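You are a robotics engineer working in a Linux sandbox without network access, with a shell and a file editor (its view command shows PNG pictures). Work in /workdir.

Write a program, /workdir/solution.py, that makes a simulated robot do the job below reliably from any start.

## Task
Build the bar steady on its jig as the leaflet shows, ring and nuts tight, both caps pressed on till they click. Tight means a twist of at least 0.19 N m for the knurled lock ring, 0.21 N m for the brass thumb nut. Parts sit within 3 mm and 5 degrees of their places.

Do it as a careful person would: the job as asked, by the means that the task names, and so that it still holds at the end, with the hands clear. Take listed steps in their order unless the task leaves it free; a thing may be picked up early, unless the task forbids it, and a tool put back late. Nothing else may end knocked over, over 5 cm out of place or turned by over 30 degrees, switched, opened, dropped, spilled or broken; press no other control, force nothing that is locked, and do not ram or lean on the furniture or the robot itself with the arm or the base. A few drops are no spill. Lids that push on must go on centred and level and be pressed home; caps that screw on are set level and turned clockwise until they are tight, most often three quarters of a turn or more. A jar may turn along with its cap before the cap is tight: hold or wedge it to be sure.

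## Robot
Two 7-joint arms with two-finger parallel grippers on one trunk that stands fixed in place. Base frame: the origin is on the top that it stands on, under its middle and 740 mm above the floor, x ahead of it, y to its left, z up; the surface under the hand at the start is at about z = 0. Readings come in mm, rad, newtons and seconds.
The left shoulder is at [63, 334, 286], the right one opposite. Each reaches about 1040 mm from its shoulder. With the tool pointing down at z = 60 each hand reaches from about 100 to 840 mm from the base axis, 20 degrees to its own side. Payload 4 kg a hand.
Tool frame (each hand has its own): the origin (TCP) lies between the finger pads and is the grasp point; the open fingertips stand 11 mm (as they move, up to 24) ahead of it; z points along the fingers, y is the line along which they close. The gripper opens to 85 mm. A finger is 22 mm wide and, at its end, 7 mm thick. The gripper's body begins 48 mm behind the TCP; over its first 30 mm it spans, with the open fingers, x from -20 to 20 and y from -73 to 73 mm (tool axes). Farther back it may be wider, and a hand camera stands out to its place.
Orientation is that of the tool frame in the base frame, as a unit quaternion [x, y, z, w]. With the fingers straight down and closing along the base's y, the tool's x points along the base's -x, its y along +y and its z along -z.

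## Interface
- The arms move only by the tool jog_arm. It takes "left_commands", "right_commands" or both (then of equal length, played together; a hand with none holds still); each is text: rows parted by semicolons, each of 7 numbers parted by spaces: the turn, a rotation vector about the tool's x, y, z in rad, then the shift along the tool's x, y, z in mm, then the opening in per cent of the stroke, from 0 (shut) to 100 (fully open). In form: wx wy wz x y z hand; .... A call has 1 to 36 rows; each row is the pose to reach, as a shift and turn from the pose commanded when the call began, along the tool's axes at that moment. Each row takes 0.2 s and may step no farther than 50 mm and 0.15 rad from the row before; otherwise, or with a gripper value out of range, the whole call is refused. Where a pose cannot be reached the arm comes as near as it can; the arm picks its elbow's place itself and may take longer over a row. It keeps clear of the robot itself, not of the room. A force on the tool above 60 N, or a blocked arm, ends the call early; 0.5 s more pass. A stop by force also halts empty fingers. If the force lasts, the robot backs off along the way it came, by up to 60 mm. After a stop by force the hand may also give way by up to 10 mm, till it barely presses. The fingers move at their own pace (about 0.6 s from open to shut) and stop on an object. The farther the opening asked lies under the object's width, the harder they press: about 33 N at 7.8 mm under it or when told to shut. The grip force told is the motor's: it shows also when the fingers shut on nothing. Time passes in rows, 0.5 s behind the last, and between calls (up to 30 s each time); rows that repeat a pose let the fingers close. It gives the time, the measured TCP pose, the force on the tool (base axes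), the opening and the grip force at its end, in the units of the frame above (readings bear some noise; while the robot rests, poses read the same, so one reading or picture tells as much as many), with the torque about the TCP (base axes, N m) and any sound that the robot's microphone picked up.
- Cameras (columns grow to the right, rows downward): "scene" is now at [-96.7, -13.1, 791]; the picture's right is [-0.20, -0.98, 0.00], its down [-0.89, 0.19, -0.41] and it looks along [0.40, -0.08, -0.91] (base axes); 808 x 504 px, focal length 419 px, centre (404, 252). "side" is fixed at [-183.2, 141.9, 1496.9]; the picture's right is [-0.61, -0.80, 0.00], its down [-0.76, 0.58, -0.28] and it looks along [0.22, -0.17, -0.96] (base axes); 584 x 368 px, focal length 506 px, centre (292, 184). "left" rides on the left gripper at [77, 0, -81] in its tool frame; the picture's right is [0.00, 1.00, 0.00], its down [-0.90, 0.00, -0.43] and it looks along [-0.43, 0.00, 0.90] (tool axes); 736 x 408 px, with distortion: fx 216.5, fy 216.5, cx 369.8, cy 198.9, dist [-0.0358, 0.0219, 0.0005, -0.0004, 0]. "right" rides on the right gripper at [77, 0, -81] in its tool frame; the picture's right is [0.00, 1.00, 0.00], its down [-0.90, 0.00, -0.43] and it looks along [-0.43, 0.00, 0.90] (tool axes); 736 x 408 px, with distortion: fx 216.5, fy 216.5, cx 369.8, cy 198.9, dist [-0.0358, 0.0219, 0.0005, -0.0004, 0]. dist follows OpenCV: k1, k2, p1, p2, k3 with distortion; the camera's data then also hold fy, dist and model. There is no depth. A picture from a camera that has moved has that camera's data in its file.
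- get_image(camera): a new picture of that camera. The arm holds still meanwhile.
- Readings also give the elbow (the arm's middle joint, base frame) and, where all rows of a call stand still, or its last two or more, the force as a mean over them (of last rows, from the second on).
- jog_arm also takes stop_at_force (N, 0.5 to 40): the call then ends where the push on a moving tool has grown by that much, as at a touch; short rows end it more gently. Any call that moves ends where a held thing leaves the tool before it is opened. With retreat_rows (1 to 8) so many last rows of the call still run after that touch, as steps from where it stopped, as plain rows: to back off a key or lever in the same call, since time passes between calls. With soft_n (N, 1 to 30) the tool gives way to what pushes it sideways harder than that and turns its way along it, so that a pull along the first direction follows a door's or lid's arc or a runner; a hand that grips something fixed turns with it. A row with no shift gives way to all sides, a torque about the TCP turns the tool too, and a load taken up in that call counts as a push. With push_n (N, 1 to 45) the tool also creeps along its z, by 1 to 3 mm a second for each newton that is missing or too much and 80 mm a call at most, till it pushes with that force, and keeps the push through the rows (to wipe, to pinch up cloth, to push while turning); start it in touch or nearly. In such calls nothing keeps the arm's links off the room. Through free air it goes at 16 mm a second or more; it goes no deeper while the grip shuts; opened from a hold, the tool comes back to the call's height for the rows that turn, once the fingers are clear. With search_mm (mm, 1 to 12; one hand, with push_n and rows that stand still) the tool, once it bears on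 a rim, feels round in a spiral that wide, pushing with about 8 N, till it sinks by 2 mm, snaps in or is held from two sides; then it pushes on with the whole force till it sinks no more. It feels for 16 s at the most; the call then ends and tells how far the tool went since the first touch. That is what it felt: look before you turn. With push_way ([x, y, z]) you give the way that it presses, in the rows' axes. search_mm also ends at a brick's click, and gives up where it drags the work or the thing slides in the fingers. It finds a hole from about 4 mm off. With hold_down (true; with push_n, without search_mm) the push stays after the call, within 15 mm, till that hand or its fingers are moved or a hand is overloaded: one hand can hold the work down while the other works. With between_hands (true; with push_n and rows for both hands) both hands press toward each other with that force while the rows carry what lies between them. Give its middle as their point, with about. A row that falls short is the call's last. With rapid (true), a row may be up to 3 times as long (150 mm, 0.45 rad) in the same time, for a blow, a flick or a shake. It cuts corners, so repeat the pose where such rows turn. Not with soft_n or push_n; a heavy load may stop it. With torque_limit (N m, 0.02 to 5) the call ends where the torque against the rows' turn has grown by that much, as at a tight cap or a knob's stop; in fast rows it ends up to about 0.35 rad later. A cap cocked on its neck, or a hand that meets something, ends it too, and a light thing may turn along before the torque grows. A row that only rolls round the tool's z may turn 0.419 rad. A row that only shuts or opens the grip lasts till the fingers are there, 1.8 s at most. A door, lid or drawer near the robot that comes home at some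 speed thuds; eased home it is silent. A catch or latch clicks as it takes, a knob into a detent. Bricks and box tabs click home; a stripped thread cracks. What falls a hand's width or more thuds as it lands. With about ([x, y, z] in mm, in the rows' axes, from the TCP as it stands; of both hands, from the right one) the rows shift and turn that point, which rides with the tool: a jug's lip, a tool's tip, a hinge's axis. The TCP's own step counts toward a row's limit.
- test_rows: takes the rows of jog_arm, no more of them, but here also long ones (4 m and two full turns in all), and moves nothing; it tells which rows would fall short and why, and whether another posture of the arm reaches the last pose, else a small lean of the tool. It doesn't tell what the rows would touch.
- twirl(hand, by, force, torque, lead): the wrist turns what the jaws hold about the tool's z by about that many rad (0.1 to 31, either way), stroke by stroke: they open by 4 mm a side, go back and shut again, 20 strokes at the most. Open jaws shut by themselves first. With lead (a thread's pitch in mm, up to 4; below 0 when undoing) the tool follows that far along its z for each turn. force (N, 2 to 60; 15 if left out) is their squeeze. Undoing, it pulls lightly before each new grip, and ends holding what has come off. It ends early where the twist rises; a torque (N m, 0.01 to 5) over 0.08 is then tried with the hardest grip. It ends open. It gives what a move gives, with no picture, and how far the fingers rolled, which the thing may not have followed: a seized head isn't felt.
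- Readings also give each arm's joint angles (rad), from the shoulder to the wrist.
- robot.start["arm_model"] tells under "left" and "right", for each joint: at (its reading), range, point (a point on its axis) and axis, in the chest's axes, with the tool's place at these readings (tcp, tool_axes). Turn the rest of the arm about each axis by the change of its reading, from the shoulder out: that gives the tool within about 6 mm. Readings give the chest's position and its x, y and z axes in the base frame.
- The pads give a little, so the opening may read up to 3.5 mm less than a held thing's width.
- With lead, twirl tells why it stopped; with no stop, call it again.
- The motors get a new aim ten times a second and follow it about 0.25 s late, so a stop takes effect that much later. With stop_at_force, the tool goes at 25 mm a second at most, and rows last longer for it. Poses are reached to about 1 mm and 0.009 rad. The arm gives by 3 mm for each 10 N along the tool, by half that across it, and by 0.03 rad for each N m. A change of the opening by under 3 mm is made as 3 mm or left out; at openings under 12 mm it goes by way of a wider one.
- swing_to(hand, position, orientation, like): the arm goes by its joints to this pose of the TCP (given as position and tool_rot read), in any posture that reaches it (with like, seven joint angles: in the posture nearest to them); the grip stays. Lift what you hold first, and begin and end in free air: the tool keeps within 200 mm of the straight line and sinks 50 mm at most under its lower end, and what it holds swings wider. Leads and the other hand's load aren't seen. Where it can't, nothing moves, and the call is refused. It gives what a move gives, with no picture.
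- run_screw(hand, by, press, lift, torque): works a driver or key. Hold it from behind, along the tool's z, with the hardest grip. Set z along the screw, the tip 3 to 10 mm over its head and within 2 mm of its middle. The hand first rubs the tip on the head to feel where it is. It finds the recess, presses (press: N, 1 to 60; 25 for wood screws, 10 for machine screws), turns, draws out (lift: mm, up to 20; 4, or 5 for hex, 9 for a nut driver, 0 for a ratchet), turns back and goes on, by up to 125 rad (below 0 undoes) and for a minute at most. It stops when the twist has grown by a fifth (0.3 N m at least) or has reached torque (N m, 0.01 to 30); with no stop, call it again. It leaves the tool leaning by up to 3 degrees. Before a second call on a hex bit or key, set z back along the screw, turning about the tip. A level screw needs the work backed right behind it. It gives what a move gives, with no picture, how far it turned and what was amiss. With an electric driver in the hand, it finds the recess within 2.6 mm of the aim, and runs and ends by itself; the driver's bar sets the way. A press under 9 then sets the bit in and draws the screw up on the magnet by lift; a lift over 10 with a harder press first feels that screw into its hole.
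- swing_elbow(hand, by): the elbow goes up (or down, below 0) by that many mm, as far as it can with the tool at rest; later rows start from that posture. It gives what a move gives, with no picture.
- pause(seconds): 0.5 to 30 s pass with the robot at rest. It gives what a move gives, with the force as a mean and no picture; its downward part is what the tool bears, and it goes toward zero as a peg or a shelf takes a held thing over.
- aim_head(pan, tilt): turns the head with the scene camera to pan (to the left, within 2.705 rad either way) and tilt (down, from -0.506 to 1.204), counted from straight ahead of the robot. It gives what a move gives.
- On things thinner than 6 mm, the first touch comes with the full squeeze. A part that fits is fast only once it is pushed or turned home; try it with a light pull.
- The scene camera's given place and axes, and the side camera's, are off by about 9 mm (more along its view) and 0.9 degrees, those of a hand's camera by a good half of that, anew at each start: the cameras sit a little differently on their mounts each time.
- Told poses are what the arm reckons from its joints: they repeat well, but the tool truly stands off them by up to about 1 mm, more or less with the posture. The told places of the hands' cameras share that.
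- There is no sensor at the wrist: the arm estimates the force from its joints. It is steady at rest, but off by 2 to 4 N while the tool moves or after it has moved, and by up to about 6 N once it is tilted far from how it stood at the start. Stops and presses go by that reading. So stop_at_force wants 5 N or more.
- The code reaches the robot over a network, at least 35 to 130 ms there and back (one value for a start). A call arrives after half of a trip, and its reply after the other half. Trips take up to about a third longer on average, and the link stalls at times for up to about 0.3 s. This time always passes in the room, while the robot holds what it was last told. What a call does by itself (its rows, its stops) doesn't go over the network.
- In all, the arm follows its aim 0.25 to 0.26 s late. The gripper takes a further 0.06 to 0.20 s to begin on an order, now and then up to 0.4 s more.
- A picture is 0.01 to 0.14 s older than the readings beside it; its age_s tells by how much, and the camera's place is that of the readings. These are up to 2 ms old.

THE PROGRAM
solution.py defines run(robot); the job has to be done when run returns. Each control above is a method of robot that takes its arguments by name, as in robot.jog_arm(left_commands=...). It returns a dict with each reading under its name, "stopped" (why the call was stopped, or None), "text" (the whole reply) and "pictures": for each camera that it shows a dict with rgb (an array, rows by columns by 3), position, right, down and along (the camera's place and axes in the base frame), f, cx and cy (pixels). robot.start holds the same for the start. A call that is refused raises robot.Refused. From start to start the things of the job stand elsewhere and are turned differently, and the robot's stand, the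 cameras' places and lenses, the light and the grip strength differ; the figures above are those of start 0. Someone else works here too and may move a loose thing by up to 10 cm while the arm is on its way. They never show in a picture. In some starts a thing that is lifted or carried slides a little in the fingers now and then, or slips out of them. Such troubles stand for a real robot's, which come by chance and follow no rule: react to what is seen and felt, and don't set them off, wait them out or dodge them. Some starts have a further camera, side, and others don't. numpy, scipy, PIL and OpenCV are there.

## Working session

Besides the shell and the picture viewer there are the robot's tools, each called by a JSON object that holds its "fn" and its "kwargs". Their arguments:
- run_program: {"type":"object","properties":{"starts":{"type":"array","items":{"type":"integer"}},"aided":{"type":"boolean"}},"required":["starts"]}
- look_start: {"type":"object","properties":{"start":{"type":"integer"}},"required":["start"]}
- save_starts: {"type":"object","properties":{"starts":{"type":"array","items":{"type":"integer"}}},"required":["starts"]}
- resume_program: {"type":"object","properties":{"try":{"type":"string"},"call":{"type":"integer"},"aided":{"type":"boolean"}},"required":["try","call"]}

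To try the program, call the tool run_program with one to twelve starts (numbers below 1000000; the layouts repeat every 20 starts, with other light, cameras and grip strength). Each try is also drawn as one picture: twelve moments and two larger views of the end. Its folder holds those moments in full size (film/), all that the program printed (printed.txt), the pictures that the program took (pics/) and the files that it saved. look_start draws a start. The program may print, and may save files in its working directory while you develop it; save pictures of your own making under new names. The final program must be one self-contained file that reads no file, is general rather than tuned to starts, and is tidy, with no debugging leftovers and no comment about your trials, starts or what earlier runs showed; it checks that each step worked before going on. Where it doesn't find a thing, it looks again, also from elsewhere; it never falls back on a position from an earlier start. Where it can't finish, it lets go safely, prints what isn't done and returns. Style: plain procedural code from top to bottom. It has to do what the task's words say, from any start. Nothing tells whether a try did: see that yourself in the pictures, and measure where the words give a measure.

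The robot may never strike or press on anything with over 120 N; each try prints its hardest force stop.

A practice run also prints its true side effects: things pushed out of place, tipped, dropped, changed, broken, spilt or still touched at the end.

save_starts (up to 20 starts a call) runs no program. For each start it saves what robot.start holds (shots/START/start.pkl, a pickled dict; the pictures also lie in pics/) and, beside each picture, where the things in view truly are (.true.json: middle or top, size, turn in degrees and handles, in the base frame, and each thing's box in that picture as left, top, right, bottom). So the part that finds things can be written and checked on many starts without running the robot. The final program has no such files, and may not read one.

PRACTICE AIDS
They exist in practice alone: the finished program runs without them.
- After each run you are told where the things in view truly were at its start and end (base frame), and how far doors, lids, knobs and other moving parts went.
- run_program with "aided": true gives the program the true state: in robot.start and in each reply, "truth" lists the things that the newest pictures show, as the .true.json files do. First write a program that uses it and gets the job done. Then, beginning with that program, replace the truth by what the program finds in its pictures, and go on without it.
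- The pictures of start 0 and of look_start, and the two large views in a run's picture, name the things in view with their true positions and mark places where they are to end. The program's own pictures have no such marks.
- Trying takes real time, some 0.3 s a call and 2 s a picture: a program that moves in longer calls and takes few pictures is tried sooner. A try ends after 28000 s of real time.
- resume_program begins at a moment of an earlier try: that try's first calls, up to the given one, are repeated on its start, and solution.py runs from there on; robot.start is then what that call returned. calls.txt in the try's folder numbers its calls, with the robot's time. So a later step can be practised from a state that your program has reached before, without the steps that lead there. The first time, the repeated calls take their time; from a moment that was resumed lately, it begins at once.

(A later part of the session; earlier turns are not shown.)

```bash
cd /workdir; ls; wc -l src/*.py
```

```text
__pycache__
dev
pics
runs
shots
solution.py
src
src_old20
start0
tmp
   94 src/p0_head.py
  286 src/p1_cam.py
  264 src/p2_arm.py
  386 src/p3_parts.py
  264 src/p5_look.py
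  255 src/p6_fetch.py
  244 src/p7_fit.py
   56 src/p8_run.py
 1849 total
```

```bash
cd /workdir; cat src/p0_head.py src/p1_cam.py
```

```text
"""Builds the bar steady on its jig. Lengths are in mm, headings in degrees, joint angles in rad."""
from contextlib import suppress
from types import SimpleNamespace

import cv2
import numpy as np
from scipy import ndimage
from scipy.optimize import least_squares
from scipy.spatial.transform import Rotation

HANDS = ("left", "right")
UP = np.array([0.0, 0.0, 1.0])
PATIENCE = 14
REST_HIGH = 15.0
BACK, LIFT, PLAY = 90.0, 55.0, 22.0
TILTS, TILT_RANGE = (0, 15, 30, 45, -15, -30, -42), (-42, 52)
STROKE, UPPER_ARM, FOREARM, WRIST = 85.3, 420.8, 314.4, 309.5
JOINT_MARGINS = np.array([[0.05, 0.05, 0.05, 0.3, 0.05, 0.05, 0.12], [0.05, 0.05, 0.05, 0.06, 0.05, 0.05, 0.12]])

# The jig in its own frame: the origin is under the post, x leads away from the red triangle.
PLATE_X, PLATE_Y, PLATE_TOP = (-116.5, 95.7), (-118.5, 118.5), 12.0
ARM_HEADINGS, HOUSING_TOP = (0, 120, 240), 62.0
STUD, PILLAR, NIPPLE = np.array([70.0, 0.0, 0.0]), np.array([70.0, 81.0, 0.0]), np.array([-50.0, 0.0, 0.0])
BENCH_X, BENCH_Y, BESIDE_HIGH = (-380.0, 420.0), (-620.0, 620.0), 300.0
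LEAFLET_HALF, LEAFLET_HIGH, LEAFLET_DEEP, LEAFLET_LEAN = 210.0, 265.0, 193.0, np.radians(27.0)

job = SimpleNamespace()


class Trouble(Exception):
    """Something that did not work out, and how much of the patience with a step it uses up."""

    def __init__(self, message, weight=1):
        super().__init__(message)
        self.weight = weight


# ---------------------------------------------------------------- frames

def about_z(degrees):
    """Rotation matrices about the vertical, for one angle or an array of them."""
    angle = np.radians(degrees)
    c, s, zero = np.cos(angle), np.sin(angle), np.zeros(np.shape(angle))
    return np.stack([c, -s, zero, s, c, zero, zero, zero, zero + 1], -1).reshape(np.shape(angle) + (3, 3))


def about(vector):
    return Rotation.from_rotvec(vector).as_matrix()


def pointing_down(heading, tilt=0.0):
    """Tool axes with the camera toward `heading` and the fingertips leaning toward it by `tilt`."""
    return about_z(heading) @ about(np.multiply.outer(np.radians(tilt), [0, -1, 0])) @ np.diag([1.0, -1.0, -1.0])


def heading_of(axes):
    return np.degrees(np.arctan2(axes[..., 0, 1], -axes[..., 1, 1]))


def wrapped(degrees, period=360.0):
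    return (degrees + period / 2) % period - period / 2


def from_frame(pose, points):
    """Points given in the frame of a pose (x, y, z, heading), in the frame around it."""
    return np.asarray(points, float) @ about_z(pose[3]).T + pose[:3]


def into_frame(pose, points):
    return (np.asarray(points, float) - pose[:3]) @ about_z(pose[3])


def on_pose(pose, inner):
    """The pose `inner`, given in the frame of `pose`, in the frame around it."""
    return np.array([*from_frame(pose, inner[:3]), pose[3] + inner[3]])


def grid(*ranges):
    return np.stack(np.meshgrid(*ranges, indexing="ij"), -1).reshape(-1, len(ranges)).astype(float)


def ring_points(radius, z, count=12, x=0.0, y=0.0):
    angle = np.linspace(0, 2 * np.pi, count, endpoint=False)
    return np.column_stack([x + radius * np.cos(angle), y + radius * np.sin(angle), np.full(count, float(z))])


def with_radius(places, radius):
    return np.concatenate([places, np.full(np.shape(places)[:-1] + (1,), float(radius))], -1)


def three_times(points):
    return np.vstack([np.atleast_2d(points) @ about_z(heading).T for heading in ARM_HEADINGS])


# ---------------------------------------------------------------- pictures

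def view_of(picture, fix=None):
    """A picture with its camera; `fix` corrects the camera's turn, place and focal length."""
    axes = Rotation.from_matrix(np.column_stack([picture["right"], picture["down"], picture["along"]])).as_matrix()
    view = SimpleNamespace(rgb=np.asarray(picture["rgb"], np.float32), told_axes=axes, told_f=picture["f"],
                           told_place=np.array(picture["position"], float), layers={},
                           centre=np.array([picture["cx"], picture["cy"]]) - 0.5, dist=picture.get("dist"))
    view.free = np.ones(view.rgb.shape[:2], bool)
    view.free[:2] = view.free[-2:] = view.free[:, :2] = view.free[:, -2:] = False
    return with_fix(view, np.zeros(7) if fix is None else fix)


def with_fix(view, fix):
    return SimpleNamespace(**{**vars(view), "axes": view.told_axes @ about(fix[:3]), "f": view.told_f * (1 + fix[6]),
                              "place": view.told_place + view.told_axes @ fix[3:6]})


def project(view, points):
    ray = (points - view.place) @ view.axes
    flat = ray[..., :2] / np.maximum(ray[..., 2:], 1e-3)
    if view.dist is not None:
        k1, k2, p1, p2, k3 = view.dist
        x, y = np.clip(flat[..., 0], -3, 3), np.clip(flat[..., 1], -3, 3)
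        r2 = x * x + y * y
        gain = 1 + r2 * (k1 + r2 * (k2 + r2 * k3))
        flat = np.stack([x * gain + 2 * p1 * x * y + p2 * (r2 + 2 * x * x),
                         y * gain + p1 * (r2 + 2 * y * y) + 2 * p2 * x * y], -1)
    return flat * view.f + view.centre


def pixels_of(view, points):
    """Row and column indices of points; those outside the picture land on its masked border."""
    pixel = np.clip(project(view, points) + 0.5, 0, np.array(view.free.shape[::-1]) - 1).astype(int)
    return pixel[..., 1], pixel[..., 0]


def outside_of(view, clouds):
    """The pixels that lie outside the outline of each cloud of points."""
    free = view.free.astype(np.uint8)
    for cloud in clouds:
        ahead = cloud[(cloud - view.place) @ view.axes[:, 2] > 5]
        if len(ahead) > 2:
            cv2.fillConvexPoly(free, cv2.convexHull(np.round(project(view, ahead)).astype(np.int32)), 0)
    return free.astype(bool)


def without(view, clouds):
    return SimpleNamespace(**{**vars(view), "free": outside_of(view, clouds)})


def as_clouds(balls):
    ways = grid([-1, 0, 1], [-1, 0, 1], [-1, 0, 1])
    return balls[:, None, :3] + balls[:, None, 3:] * ways / np.maximum(np.linalg.norm(ways, axis=1, keepdims=True), 1)


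def ramp(value, low, high):
    return np.clip((value - low) / (high - low), 0, 1)


def add_plain_layers(view):
    """Layers that need no white balance: what is green, and dark dots on a light ground."""
    red, green, blue = np.moveaxis(view.rgb + 4, 2, 0)
    light = (red + green + blue) / 3
    view.layers["green"] = ramp(1 - (red + blue) / 2 / green, 0.05, 0.13)
    view.layers["not green"] = 1 - view.layers["green"]
    dots = ramp(1 - light / cv2.morphologyEx(light, cv2.MORPH_CLOSE, np.ones((21, 21))), 0.1, 0.5)
    view.layers["dot"] = cv2.dilate(dots, np.ones((3, 3)))
    view.layers["blank"] = (1 - dots) * view.layers["not green"]


def add_colour_layers(view, bench, plate):
    """Layers for the parts' colours, balanced on the colour that the bench has in this picture.

    Over the open bench, glare counts as paint or metal. The pixels of the bare `plate` tell how light it is.
    """
    red, green, blue = np.moveaxis((view.rgb + 3) / (bench + 3) * np.float32([0.81, 1, 0.855]), 2, 0)
    layers, white = view.layers, ramp(green, 1.6, 1.9)
    neutral = ramp(np.maximum(red, blue) / green, 1.3, 1.15) * ramp(blue / red, 0.7, 0.85)
    greenish = ramp(np.maximum(red, blue) / green, 0.98, 0.91)
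    layers["white"], layers["dark"] = white, ramp(green, 0.85, 0.6)
    layers["red"] = ramp(red / green, 1.2, 1.45) * ramp(red, 0.35, 0.55)
    layers["blue"] = ramp(blue / green, 1.1, 1.35)
    layers["paint"] = np.maximum(layers["blue"], 0.9 * white * view.open)
    layers["yellow"] = ramp(blue / green, 0.6, 0.48) * (1 - layers["red"])
    golden = ramp(blue / red, 0.9, 0.76) * (1 - layers["red"])
    layers["bronze"] = np.maximum(golden * ramp(green, 0.45, 0.7), white * view.open)
    layers["brass"] = np.maximum(golden * ramp(green, 0.55, 0.8), white)
    layers["nipple"] = 0.6 + 0.4 * cv2.dilate(layers["brass"], np.ones((5, 5)))
    layers["black"] = neutral * layers["dark"] * np.maximum(1 - greenish, layers["dot"])
    steel = neutral * ramp(green, 0.4, 0.6) * (1 - greenish)
    layers["grey"] = steel * np.where(plate, ramp(green / np.median(green[plate]), 0.85, 0.7), 1) if plate.any() else steel
    layers["steel"] = np.where(view.open, steel, 0.2)
    layers["bench"] = greenish * (1 - 0.5 * layers["black"])
    for name in ("bench", "red", "blue", "dot"):
        layers["not " + name] = 1 - layers[name]
    layers["bench"][~view.open] = 0.75
    layers["brass"][~view.open] *= 0.8


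def likeness(view, stencil, poses):
    """For each pose, how well the picture shows each (layer, points) of the stencil: the geometric mean."""
    score, live = np.ones(len(poses)), np.arange(len(poses))
    for layer, points in stencil:
        pixel = pixels_of(view, points @ np.swapaxes(about_z(poses[live, 3]), 1, 2) + poses[live, None, :3])
        seen = view.free[pixel]
        score[live] *= (view.layers[layer][pixel] * seen).sum(1) / np.maximum(seen.sum(1), 0.6 * len(points))
        live = np.flatnonzero(score > 0.02)
    return np.where(score > 0.02, score, 0) ** (1 / len(stencil))


def best_pose(view, stencil, poses, step, turn_step):
    """The best of some coarse poses, polished on finer grids, and its likeness."""
    scores = likeness(view, stencil, poses)
    for _ in range(2):
        step, turn_step = step / 2.5, turn_step / 2.5
        around = grid(np.arange(-2, 3) * step, np.arange(-2, 3) * step, [0], np.unique(np.arange(-2, 3) * turn_step))
        poses = (poses[np.argsort(-scores)[:4], None] + around).reshape(-1, 4)
        scores = likeness(view, stencil, poses)
    return poses[scores.argmax()], scores.max()


# ---------------------------------------------------------------- fitting outlines to edges
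# An outline has one row for each edge point: x, y, the outward normal, and the height at which
# the edge shows when it faces away from the camera and toward it (nan: it does not show).

def arc(radius, z_far, z_near, x=0.0, y=0.0, first=0.0, last=360.0):
    count = int(np.clip(radius * np.radians(last - first) / 2.5, 12 * (last - first) / 360, 48))
    angle = np.radians(first + (np.arange(count) + 0.5) * (last - first) / count)
    c, s = np.cos(angle), np.sin(angle)
    return np.column_stack([x + radius * c, y + radius * s, c, s, np.full(count, z_far), np.full(count, z_near)])


def side(start, end, z_far, z_near, count):
    """A straight edge, with the outside on its right."""
    start, way = np.array(start, float), np.subtract(end, start)
    normal = np.array([way[1], -way[0]]) / np.linalg.norm(way)
    along = (np.arange(count)[:, None] + 0.5) / count
    return np.column_stack([start + along * way, np.tile([*normal, z_far, z_near], (count, 1))])


def turned(outline, heading):
    flat = about_z(heading)[:2, :2].T
    return np.column_stack([outline[:, :2] @ flat, outline[:, 2:4] @ flat, outline[:, 4:]])


def find_edges(view, outline, turn, shift, reach):
    """For the visible points of an outline: the point, the edge's normal and place in the picture, its strength."""
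    eye = (view.place - shift) @ turn
    facing = ((eye[:2] - outline[:, :2]) * outline[:, 2:4]).sum(1) > 0
    points = np.column_stack([outline[:, :2], np.where(facing, outline[:, 5], outline[:, 4])])
    tangents = np.column_stack([-outline[:, 3], outline[:, 2], np.zeros(len(outline))])
    shown = np.isfinite(points[:, 2])
    shown[shown] = view.free[pixels_of(view, points[shown] @ turn.T + shift)]
    points, tangents = points[shown], tangents[shown]
    if not len(points):
        return points, points[:, :2], points[:, :2], points[:, 0]
    pixel = project(view, points @ turn.T + shift)
    along = project(view, (points + 0.1 * tangents) @ turn.T + shift) - pixel
    normals = along[:, ::-1] * [-1, 1] / np.linalg.norm(along, axis=1, keepdims=True)
    steps = np.arange(-reach - 1.5, reach + 1.6, 0.25)
    spots = (pixel[:, None] + steps[:, None] * normals[:, None]).astype(np.float32)
    profile = cv2.remap(view.rgb, spots[..., 0], spots[..., 1], cv2.INTER_CUBIC, borderMode=cv2.BORDER_REPLICATE)
    slope = 4 * np.linalg.norm(ndimage.gaussian_filter1d(profile, 2.0, axis=1, order=1), axis=2)[:, 5:-5]
    steps = steps[6:-6]
    before, here, after = slope[:, :-2], slope[:, 1:-1], slope[:, 2:]
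    peaks = np.sqrt(here) * ((here >= before) & (here > after)) * (1 - 0.5 * (steps / reach) ** 2)
    pick = np.arange(len(points)), peaks.argmax(1)
    offset = steps[pick[1]] + 0.125 * (before - after)[pick] / np.minimum((before - 2 * here + after)[pick], -1e-6)
    return points, normals, pixel + offset[:, None] * normals, here[pick] * (peaks[pick] > 0)


def fit_outline(outline, placings, guess, spread, reaches):
    """Adjusts values so that the outline lies on the edges. `placings(values)` lists (view, turn, shift).

    Returns the values and the share of the visible outline that an edge bears out.
    """
    guess, spread = np.array(guess, float), np.array(spread, float)
    values, share = guess.copy(), 0.0
    for reach in reaches:
        edges = [find_edges(view, outline, turn, shift, reach) for view, turn, shift in placings(values)]
        sure = ramp(np.concatenate([edge[3] for edge in edges]), 4, 14)
        if len(sure) < 8:
            return values, 0.0

        def misfit(trial):
            return np.concatenate([((project(view, points @ turn.T + shift) - found) * normals).sum(1)
                                   for (view, turn, shift), (points, normals, found, _) in zip(placings(trial), edges)])

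        miss = misfit(values)
        slopes = np.column_stack([(misfit(values + step) - miss) * 1e3 for step in np.diag(spread) * 1e-3])
        change = np.zeros(len(values))
        for _ in range(6):
            weight = sure / (1 + ((miss + slopes @ change) / (0.1 + 0.2 * reach)) ** 2)
            change = -np.linalg.solve(slopes.T @ (weight[:, None] * slopes) + np.eye(len(values)),
                                      slopes.T @ (weight * miss) + (values - guess) / spread)
        values = values + change * spread
        share = np.mean((np.abs(miss + slopes @ change) < 0.8) * (sure > 0))
    return values, share


def fit_pose(view, outline, pose, spread=(10, 10, 1e-3, 5), reaches=(5, 3, 2, 1.5)):
    return fit_outline(outline, lambda trial: [(view, about_z(trial[3]), trial[:3])], pose, spread, reaches)


def sharpest(view, outline, turn, shifts):
    """Of some places for an outline, the one where it lies on the strongest edges."""
    points, normals, _, _ = find_edges(view, outline, turn, shifts.mean(0), 1)
    if not len(points):
        return shifts.mean(0)
    pixels = project(view, points @ turn.T + shifts[:, None])
    ahead, behind = (cv2.remap(view.rgb, *np.float32(np.moveaxis(pixels + way, 2, 0)), cv2.INTER_LINEAR)
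                     for way in (0.8 * normals, -0.8 * normals))
    return shifts[np.sqrt(np.linalg.norm(ahead - behind, axis=2)).sum(1).argmax()]


# ---------------------------------------------------------------- the jig and the leaflet

SCREWS = grid([-105.8, 84.8], [-107.8, 107.8], [PLATE_TOP])
PINS = three_times([[48.0, 18.4, PLATE_TOP], [48.0, -18.4, PLATE_TOP]])
THICK_PINS = grid([25.0], [-43.3, 43.3], [PLATE_TOP])
JIG_BALLS = np.vstack([with_radius(PINS + 1.5 * UP, 4), with_radius(THICK_PINS + 2 * UP, 5), [0, 0, 24, 11],
                       with_radius(three_times(PILLAR + 14 * UP), 10), with_radius(three_times(PILLAR + 28 * UP), 4)])
JIG_MARKS = {"red": np.array([[-73, 0, PLATE_TOP, 8]]), "bronze": with_radius(NIPPLE + [25 * UP, 33 * UP], 8),
             "black": np.vstack([JIG_BALLS, with_radius(SCREWS, 6)]) + [0, 0, 0, 2]}


def jig_outline():
    corners = [(PLATE_X[i], PLATE_Y[j]) for i, j in ((0, 0), (1, 0), (1, 1), (0, 1))]
    edges = [side(corners[k - 1], corners[k], PLATE_TOP, np.nan, 30) for k in range(4)]
    for places, radius, high in ((SCREWS, 5.7, 2.6), (PINS, 3.7, 5.8), (THICK_PINS, 4.7, 7.2),
                                 (three_times(PILLAR), 8.7, 9.6)):
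        edges += [arc(radius, PLATE_TOP + high, PLATE_TOP, x, y) for x, y, _ in places]
    return np.vstack(edges)


def find_jig(view, near=None):
    """The jig's pose in a picture, looked for all over or near a pose, and how well it fits."""
    inside = np.vstack([grid([-105, 85], [-70, -25, 25, 55], [PLATE_TOP]), grid([-70, -30, 20, 50], [-107, 107], [PLATE_TOP])])
    outside = np.vstack([grid([-130, 109], [-90, -30, 30, 90], [5]), grid([-95, -40, 20, 75], [-132, 132], [5])])
    dots = np.vstack([SCREWS, PINS, THICK_PINS, three_times(PILLAR) + PLATE_TOP * UP]) + 3 * UP
    if near is None:
        poses = grid(np.arange(-100, 750, 12), np.arange(-700, 700, 12), [0], [0])
        poses = poses[likeness(view, [("not green", ring_points(80, PLATE_TOP))], poses) > 0.8]
        poses = (poses[:, None] + grid([0], [0], [0], np.arange(-84, 90, 6))).reshape(-1, 4)
    else:
        poses = near + grid(np.arange(-36, 37, 12), np.arange(-36, 37, 12), [0], [-4, 0, 4])
    if not len(poses):
        return None, 0.0
    poses = poses[np.argsort(-likeness(view, [("blank", inside), ("green", outside)], poses))[:60]]
    poses = (poses[:, None] + grid([-4, 0, 4], [-4, 0, 4], [0], [-2, 0, 2])).reshape(-1, 4)
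    pose, score = best_pose(view, [("blank", inside), ("green", outside), ("dot", dots)], poses, 4, 2)
    return fit_pose(view, jig_outline(), pose, (10, 10, 8, 3))[0], score


def fit_camera(views, poses, known=None):
    """The fix of a camera that makes its views of the jig agree, the jig's pose unless known, and the fit's share."""
    def placings(values):
        return [(with_fix(view, values[:7]), about_z(values[10]), values[7:10]) for view in views]

    def misfit(values):
        misses = [project(fixed, SCREWS @ turn.T + shift) - project(view, from_frame(pose, SCREWS))
                  for (fixed, turn, shift), view, pose in zip(placings(values), views, poses)]
        return np.concatenate([np.ravel(misses), (values - guess) / spread])

    guess = np.array([*np.zeros(7), *(np.mean(poses, 0) * [1, 1, 0, 1] if known is None else known)])
    spread = np.array([0.012, 0.012, 0.012, 6, 6, 6, 0.004, *([20, 20, 0.2, 3] if known is None else [0.1] * 4)])
    values = least_squares(misfit, guess, x_scale=spread).x
    values, share = fit_outline(jig_outline(), placings, values, spread, (3, 2, 1.5, 1.5))
    return values[:7], values[7:], share


def find_leaflet(view, jig):
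    """The pose of the middle of the leaflet's foot in the jig's frame, and how well it fits."""
    def on_face(y, z):
        return np.column_stack([grid(y, z)[:, 1] * np.tan(LEAFLET_LEAN), grid(y, z)])

    paper = [on_face(np.linspace(-200, 200, 11), [8]), on_face([-203, 203], [8, 25, 45, 70])]
    bench = [grid([-8], np.linspace(-200, 200, 11), [0]), on_face([-217, 217], [4, 15, 30, 45])]
    stencil = [("not green", points) for points in paper] + [("green", points) for points in bench]
    poses = grid(np.arange(100, 340, 8), np.arange(-300, 301, 10), [0], np.arange(-30, 31, 3))
    poses = np.column_stack([from_frame(jig, poses[:, :3]), poses[:, 3] + jig[3]])
    pose, score = best_pose(view, stencil, poses, 8, 3)
    return np.array([*into_frame(jig, pose[:3])[:2], 0.0, pose[3] - jig[3]]), score
```

```bash
cd /workdir; cat src/p2_arm.py
```

```text
# ---------------------------------------------------------------- what takes up room
# Bodies are sets of balls, one row each: x, y, z, radius.

def chain(start, end, radius, count):
    return with_radius(np.moveaxis(np.linspace(np.asarray(start, float), np.asarray(end, float), count), 0, -2), radius)


def balls_at(pose, balls):
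    return np.column_stack([from_frame(pose, balls[:, :3]), balls[:, 3]])


MAST = np.vstack([[0, 0, 0, 54], chain((0, 0, 40), (0, 0, 90), 30, 3), chain((60, 0, 97), (-82, 0, 97), 28, 9),
                  chain((0, 0, 100), (-150, 0, 700), 28, 24), chain((-130, -60, 790), (-130, 60, 790), 95, 3)])


def fingertip(width):
    """How far the fingertips stand ahead of the tool's origin at an opening."""
    return np.sqrt(57.15 ** 2 - (width / 2 - 5.5) ** 2) - 32.75


def hand_balls(width):
    tip, half = fingertip(width), width / 2
    finger = np.array([(5, half + 3, tip - 6, 7), (-5, half + 3, tip - 6, 7), (0, half + 5, tip - 26, 13),
                       (0, 0.6 * half + 22, tip - 52, 17), (0, 0.46 * half + 34, -62, 20), (60, 25, -160, 28)])
    body = [(0, 0, -70, 28), (0, 0, -105, 45), (83, 0, -93, 24), (52, 0, -95, 22), (-50, 0, -98, 24),
            (0, 0, -160, 48), (0, 0, -215, 46), (0, 0, -262, 46)]
    return np.vstack([finger, finger * [1, -1, 1, 1], body])


def forward(hand, joints):
    """For rows of joint angles: a point on each joint's axis, these axes, and the tool's place and axes."""
    arm = job.arms[hand]
    turn, shift, points, axes = np.eye(3), np.zeros((len(joints), 3)), [], []
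    for k in range(7):
        points.append(turn @ arm.points[k] + shift)
        axes.append(turn @ arm.axes[k] + 0 * shift)
        turn = about(axes[k] * (joints[:, k:k + 1] - arm.at[k])) @ turn
        shift = points[k] - turn @ arm.points[k]
    return np.stack(points, 1), np.stack(axes, 1), turn @ arm.tcp + shift, turn @ arm.tool_axes


def inverse(hand, places, tool_axes):
    """Elbow-up joint angles for rows of tool poses, and which of them are within reach."""
    arm = job.arms[hand]
    wrist = places - WRIST * tool_axes[:, :, 2] - [*arm.points[0, :2], arm.points[1, 2]]
    span = np.clip(np.linalg.norm(wrist, axis=1), 150, UPPER_ARM + FOREARM - 2)
    bearing = np.degrees(np.arctan2(wrist[:, 1], wrist[:, 0]))
    joints = np.zeros((len(places), 7))
    joints[:, 0] = arm.axes[0, 2] * np.radians(bearing)
    joints[:, 1] = (np.arctan2(np.hypot(wrist[:, 0], wrist[:, 1]), wrist[:, 2])
                    - np.arccos((UPPER_ARM ** 2 + span ** 2 - FOREARM ** 2) / (2 * UPPER_ARM * span)))
    joints[:, 3] = np.arccos((span ** 2 - UPPER_ARM ** 2 - FOREARM ** 2) / (2 * UPPER_ARM * FOREARM))
    joints[:, 5] = np.maximum(np.pi - joints[:, 1] - joints[:, 3], 0.6)
    joints[:, 6] = arm.axes[0, 2] * np.radians(wrapped(heading_of(tool_axes) - bearing))
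    for _ in range(12):
        points, axes, place, turn = forward(hand, joints)
        miss = np.hstack([(places - place) / 300, Rotation.from_matrix(tool_axes @ np.swapaxes(turn, 1, 2)).as_rotvec()])
        slopes = np.concatenate([np.cross(axes, place[:, None] - points) / 300, axes], 2)
        slopes[:, 2] = 0
        step = np.linalg.solve(slopes @ np.swapaxes(slopes, 1, 2) + 1e-3 * np.eye(7), slopes @ miss[:, :, None])[..., 0]
        joints = wrapped(joints + np.clip(step, -0.5, 0.5), 2 * np.pi)
    within = (joints > arm.range[:, 0] + JOINT_MARGINS[0]) & (joints < arm.range[:, 1] - JOINT_MARGINS[1])
    return joints, within.all(1) & (np.abs(miss).max(1) < 0.005)


def arm_balls(hand, joints, tool_balls):
    """For rows of joint angles: the balls of the base and the upper arm, of the forearm, and of the hand."""
    points, _, place, axes = forward(hand, joints)
    shoulder, elbow, wrist = points[:, 1], points[:, 3], points[:, 5]
    column = job.arms[hand].points[0] * [1, 1, 0] + 0 * shoulder
    upper = [chain(column, column + 240 * UP, 50, 7), chain(shoulder, elbow, 58, 9)]
    on_tool = tool_balls[:, :3] @ np.swapaxes(axes, 1, 2) + place[:, None]
    return (np.concatenate(upper, 1), chain(elbow, wrist, 56, 7),
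            np.concatenate([on_tool, np.tile(tool_balls[:, 3:], (len(joints), 1, 1))], 2))


def arm_now(hand):
    return np.concatenate(arm_balls(hand, joints_now(hand)[None], hand_balls(width_now(hand))), 1)[0]


def room_gap(balls):
    """How far balls are from the jig's plate, the leaflet, the wall and what stands beside the bench."""
    x, y, z = np.moveaxis(into_frame(job.jig, balls[..., :3]), -1, 0)
    over = [np.maximum(PLATE_X[0] - x, x - PLATE_X[1]), np.abs(y) - PLATE_Y[1], z - PLATE_TOP]
    plate = np.linalg.norm(np.maximum(over, 0), axis=0)
    beside = np.maximum(BENCH_Y[1] - np.abs(y), z - BESIDE_HIGH)
    wall = BENCH_X[1] - x
    x, y, z = np.moveaxis(into_frame(job.leaflet, np.stack([x, y, z], -1)), -1, 0)
    over = [z * np.sin(LEAFLET_LEAN) - x * np.cos(LEAFLET_LEAN), x - LEAFLET_DEEP, np.abs(y) - LEAFLET_HALF, z - LEAFLET_HIGH]
    leaflet = np.linalg.norm(np.maximum(over, 0), axis=0) - 8
    return np.min([plate, beside, wall - 10, leaflet], 0) - balls[..., 3]


def gap_between(balls, others):
    """For each row of balls, the least gap to a set of other balls, or to the same row of them."""
    apart = (balls[..., :3] ** 2).sum(-1)[..., None] + (others[..., :3] ** 2).sum(-1)[..., None, :]
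    apart -= 2 * balls[..., :3] @ np.swapaxes(others[..., :3], -1, -2)
    return (np.sqrt(np.maximum(apart, 0)) - balls[..., 3:] - others[..., None, :, 3]).min((-1, -2))


def clearance(hand, joints, tool_balls, things):
    """For rows of joint angles, how far the arm and the balls on its tool stay from all else, the other arm being parked."""
    upper, fore, tool = arm_balls(hand, joints, tool_balls)
    moving = np.concatenate([upper[:, 11:], fore, tool], 1)
    robot = np.vstack([MAST, job.idle[other(hand)]])
    bulky = tool[:, tool_balls[:, 2] < -40]
    return np.min([gap_between(moving, robot) - 6, gap_between(tool, upper[:, :12]), gap_between(tool, things),
                   room_gap(moving).min(1), (bulky[..., 2] - bulky[..., 3]).min(1)], 0)


# ---------------------------------------------------------------- moving

def other(hand):
    return HANDS[hand == "left"]


def joints_now(hand):
    return np.array(job.now[hand + "_joint angles"], float)


def place_now(hand):
    return np.array(job.now[hand + "_position"], float)


def axes_now(hand):
    return Rotation.from_quat(job.now[hand + "_tool_rot"]).as_matrix()


def width_now(hand):
    return float(np.clip(job.now[hand + "_width"], 0, STROKE))


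def noted(reply):
    """Keeps a reply's readings and sounds."""
    job.now = reply
    job.sounds += str(reply.get("heard", ""))
    return reply


def rows_to(hand, place, axes, step, rest):
    """Rows that lead straight from the tool's present pose to another."""
    shift = axes_now(hand).T @ (place - place_now(hand))
    turn = Rotation.from_matrix(axes_now(hand).T @ axes).as_rotvec()
    count = int(np.clip(np.ceil(max(np.linalg.norm(shift) / step, np.linalg.norm(turn) / 0.14)), 1, 36 - rest))
    shares = np.minimum(np.arange(1, count + rest + 1) / count, 1)
    return [[*(share * turn), *(share * shift)] for share in shares]


def as_commands(hand, rows):
    opening = 100 * job.opening[hand] / STROKE
    return {hand + "_commands": ";".join(" ".join(f"{value:.4f}" for value in (*row, opening)) for row in rows)}


def jog(hand, rows, **extras):
    return noted(job.robot.jog_arm(**as_commands(hand, rows), **extras))


def move(hand, place, axes, step=35, rest=0, **extras):
    return jog(hand, rows_to(hand, place, axes, step, rest), **extras)


def can_move(hand, place, axes):
    reply = job.robot.test_rows(**as_commands(hand, rows_to(hand, place, axes, 35, 0)))
    return "fall short" not in reply["text"]


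def set_opening(hand, opening):
    job.opening[hand] = min(opening, STROKE)
    return jog(hand, [[0] * 6])


def round_base(hand, bearings, radius, height):
    return job.arms[hand].points[0] * [1, 1, 0] + radius * about_z(bearings)[:, :, 0] + height * UP


def by_ways(hand, ends):
    """Postures to pass through: first low ones near the direct way, then some above and behind both ends, and last
    any that are near the ends or round the arm's base."""
    between = np.linspace(*ends, 300)
    _, _, places, axes = forward(hand, between)
    aside = job.chance.normal(0, [70, 70, 0], (300, 3)) + job.chance.uniform(0, 110, (300, 1)) * UP
    low, low_ok = inverse(hand, places + aside, axes)
    low[:, 6] = between[:, 6]
    order = np.argsort(np.linalg.norm(aside * [0.4, 0.4, 1], axis=1))
    places, axes = places[[0, -1]], axes[[0, -1]]
    offsets = [lift * UP - back * axes[:, :, 2] for lift, back in ((60, 0), (130, 0), (60, 80), (220, 0))]
    above, ok = inverse(hand, np.vstack([places + offset for offset in offsets]), np.tile(axes, (len(offsets), 1, 1)))
    bearings, radii, heights = job.chance.uniform([-170, 170, 200], [170, 480, 480], (300, 3)).T
    around = inverse(hand, round_base(hand, bearings, radii[:, None], heights[:, None]), pointing_down(bearings))[0]
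    around[:, 6] = job.chance.normal(ends[:, 6].mean(), np.linspace(0.3, 3, 300))
    near = np.tile(ends, (150, 1)) + job.chance.normal(0, [0.4, 0.25, 0, 0.35, 0.4, 0.4, 0.5], (300, 7))
    limits = job.arms[hand].range.T + JOINT_MARGINS * [[1], [-1]]
    low = low[order[low_ok[order]]][::2 if job.held else 20]
    return np.vstack([low, above[ok], np.clip(np.stack([around, near], 1).reshape(-1, 7), *limits)])


def route(start, goal, postures, is_clear):
    """Postures that lead from start to goal: a tree grows from each toward the same postures until they meet."""
    trees = [[start]], [[goal]]
    for posture in [goal, *postures]:
        arrived = []
        for tree in trees:
            path = min(tree, key=lambda path: np.linalg.norm((path[-1] - posture) * [2, 2, 1, 2, 1, 1, 0.5]))
            for share in (1, 0.5, 0.2):
                step = path[-1] + share * (posture - path[-1])
                if is_clear(path[-1], step):
                    tree.append(path + [step])
                    arrived += tree[-1:] * (share == 1)
                    break
        if len(arrived) == 2:
            way, short = arrived[0] + arrived[1][-2::-1], []
            while len(way) > 1:
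                way = way[next(k for k in range(len(way) - 1, 0, -1) if k == 1 or is_clear(way[0], way[k])):]
                short.append(way[0])
            return short
    raise Trouble("there is no free way for the arm")


def loaded_balls(hand):
    """The balls of a hand and of what it holds, in the tool's frame."""
    load = [job.held.balls] if job.held and job.held.hand == hand else []
    return np.vstack([hand_balls(width_now(hand)), *load])


def with_room(hand, nearest, farthest, axes):
    """The first place on a line at which a hand and its load have room all round, or else the roomiest."""
    places = np.linspace(nearest, farthest, 6)
    joints, _ = inverse(hand, places, np.tile(axes, (6, 1, 1)))
    return places[np.minimum(clearance(hand, joints, loaded_balls(hand), things_balls()), 20).argmax()]


def swing(hand, place, axes):
    """Takes the tool to a pose through free air, by way of other postures where something is in between."""
    tool_balls, things = loaded_balls(hand), things_balls()
    goal, refused = inverse(hand, place[None], axes[None])[0][0], []

    def is_clear(start, end):
        joints = np.linspace(start, end, int(np.abs(end - start).max() / 0.04) + 2)
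        places = forward(hand, joints)[2]
        return (not any(np.abs(np.array([start, end]) - leg).max() < 0.1 for leg in refused)
                and np.linalg.norm(places - np.linspace(places[0], places[-1], len(places)), axis=1).max() < 170
                and places[:, 2].min() > max(min(places[0, 2], places[-1, 2]) - 25, lowest)
                and clearance(hand, joints, tool_balls, things).min() > margin)

    while len(refused) < 4:
        ends = np.array([joints_now(hand), goal])
        margin = min(25, clearance(hand, ends, tool_balls, things).min() - 3)
        lowest = min(150, place_now(hand)[2], place[2]) - 15
        postures = by_ways(hand, ends)
        way = route(*ends, postures[clearance(hand, postures, tool_balls, things) > margin + 5], is_clear)
        _, _, places, turns = forward(hand, np.array(way))
        places[-1], turns[-1] = place, axes
        try:
            for joints, to_place, to_axes in zip(way, places, turns):
                reply = noted(job.robot.swing_to(hand=hand, position=to_place.tolist(), like=joints.tolist(),
                                                 orientation=Rotation.from_matrix(to_axes).as_quat().tolist()))
                if reply["stopped"]:
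                    raise Trouble(f"the {hand} arm was stopped on its way: {reply['stopped']}")
            return
        except job.robot.Refused:
            refused.append([joints_now(hand), joints])
    raise Trouble(f"the {hand} arm does not take the way")
```

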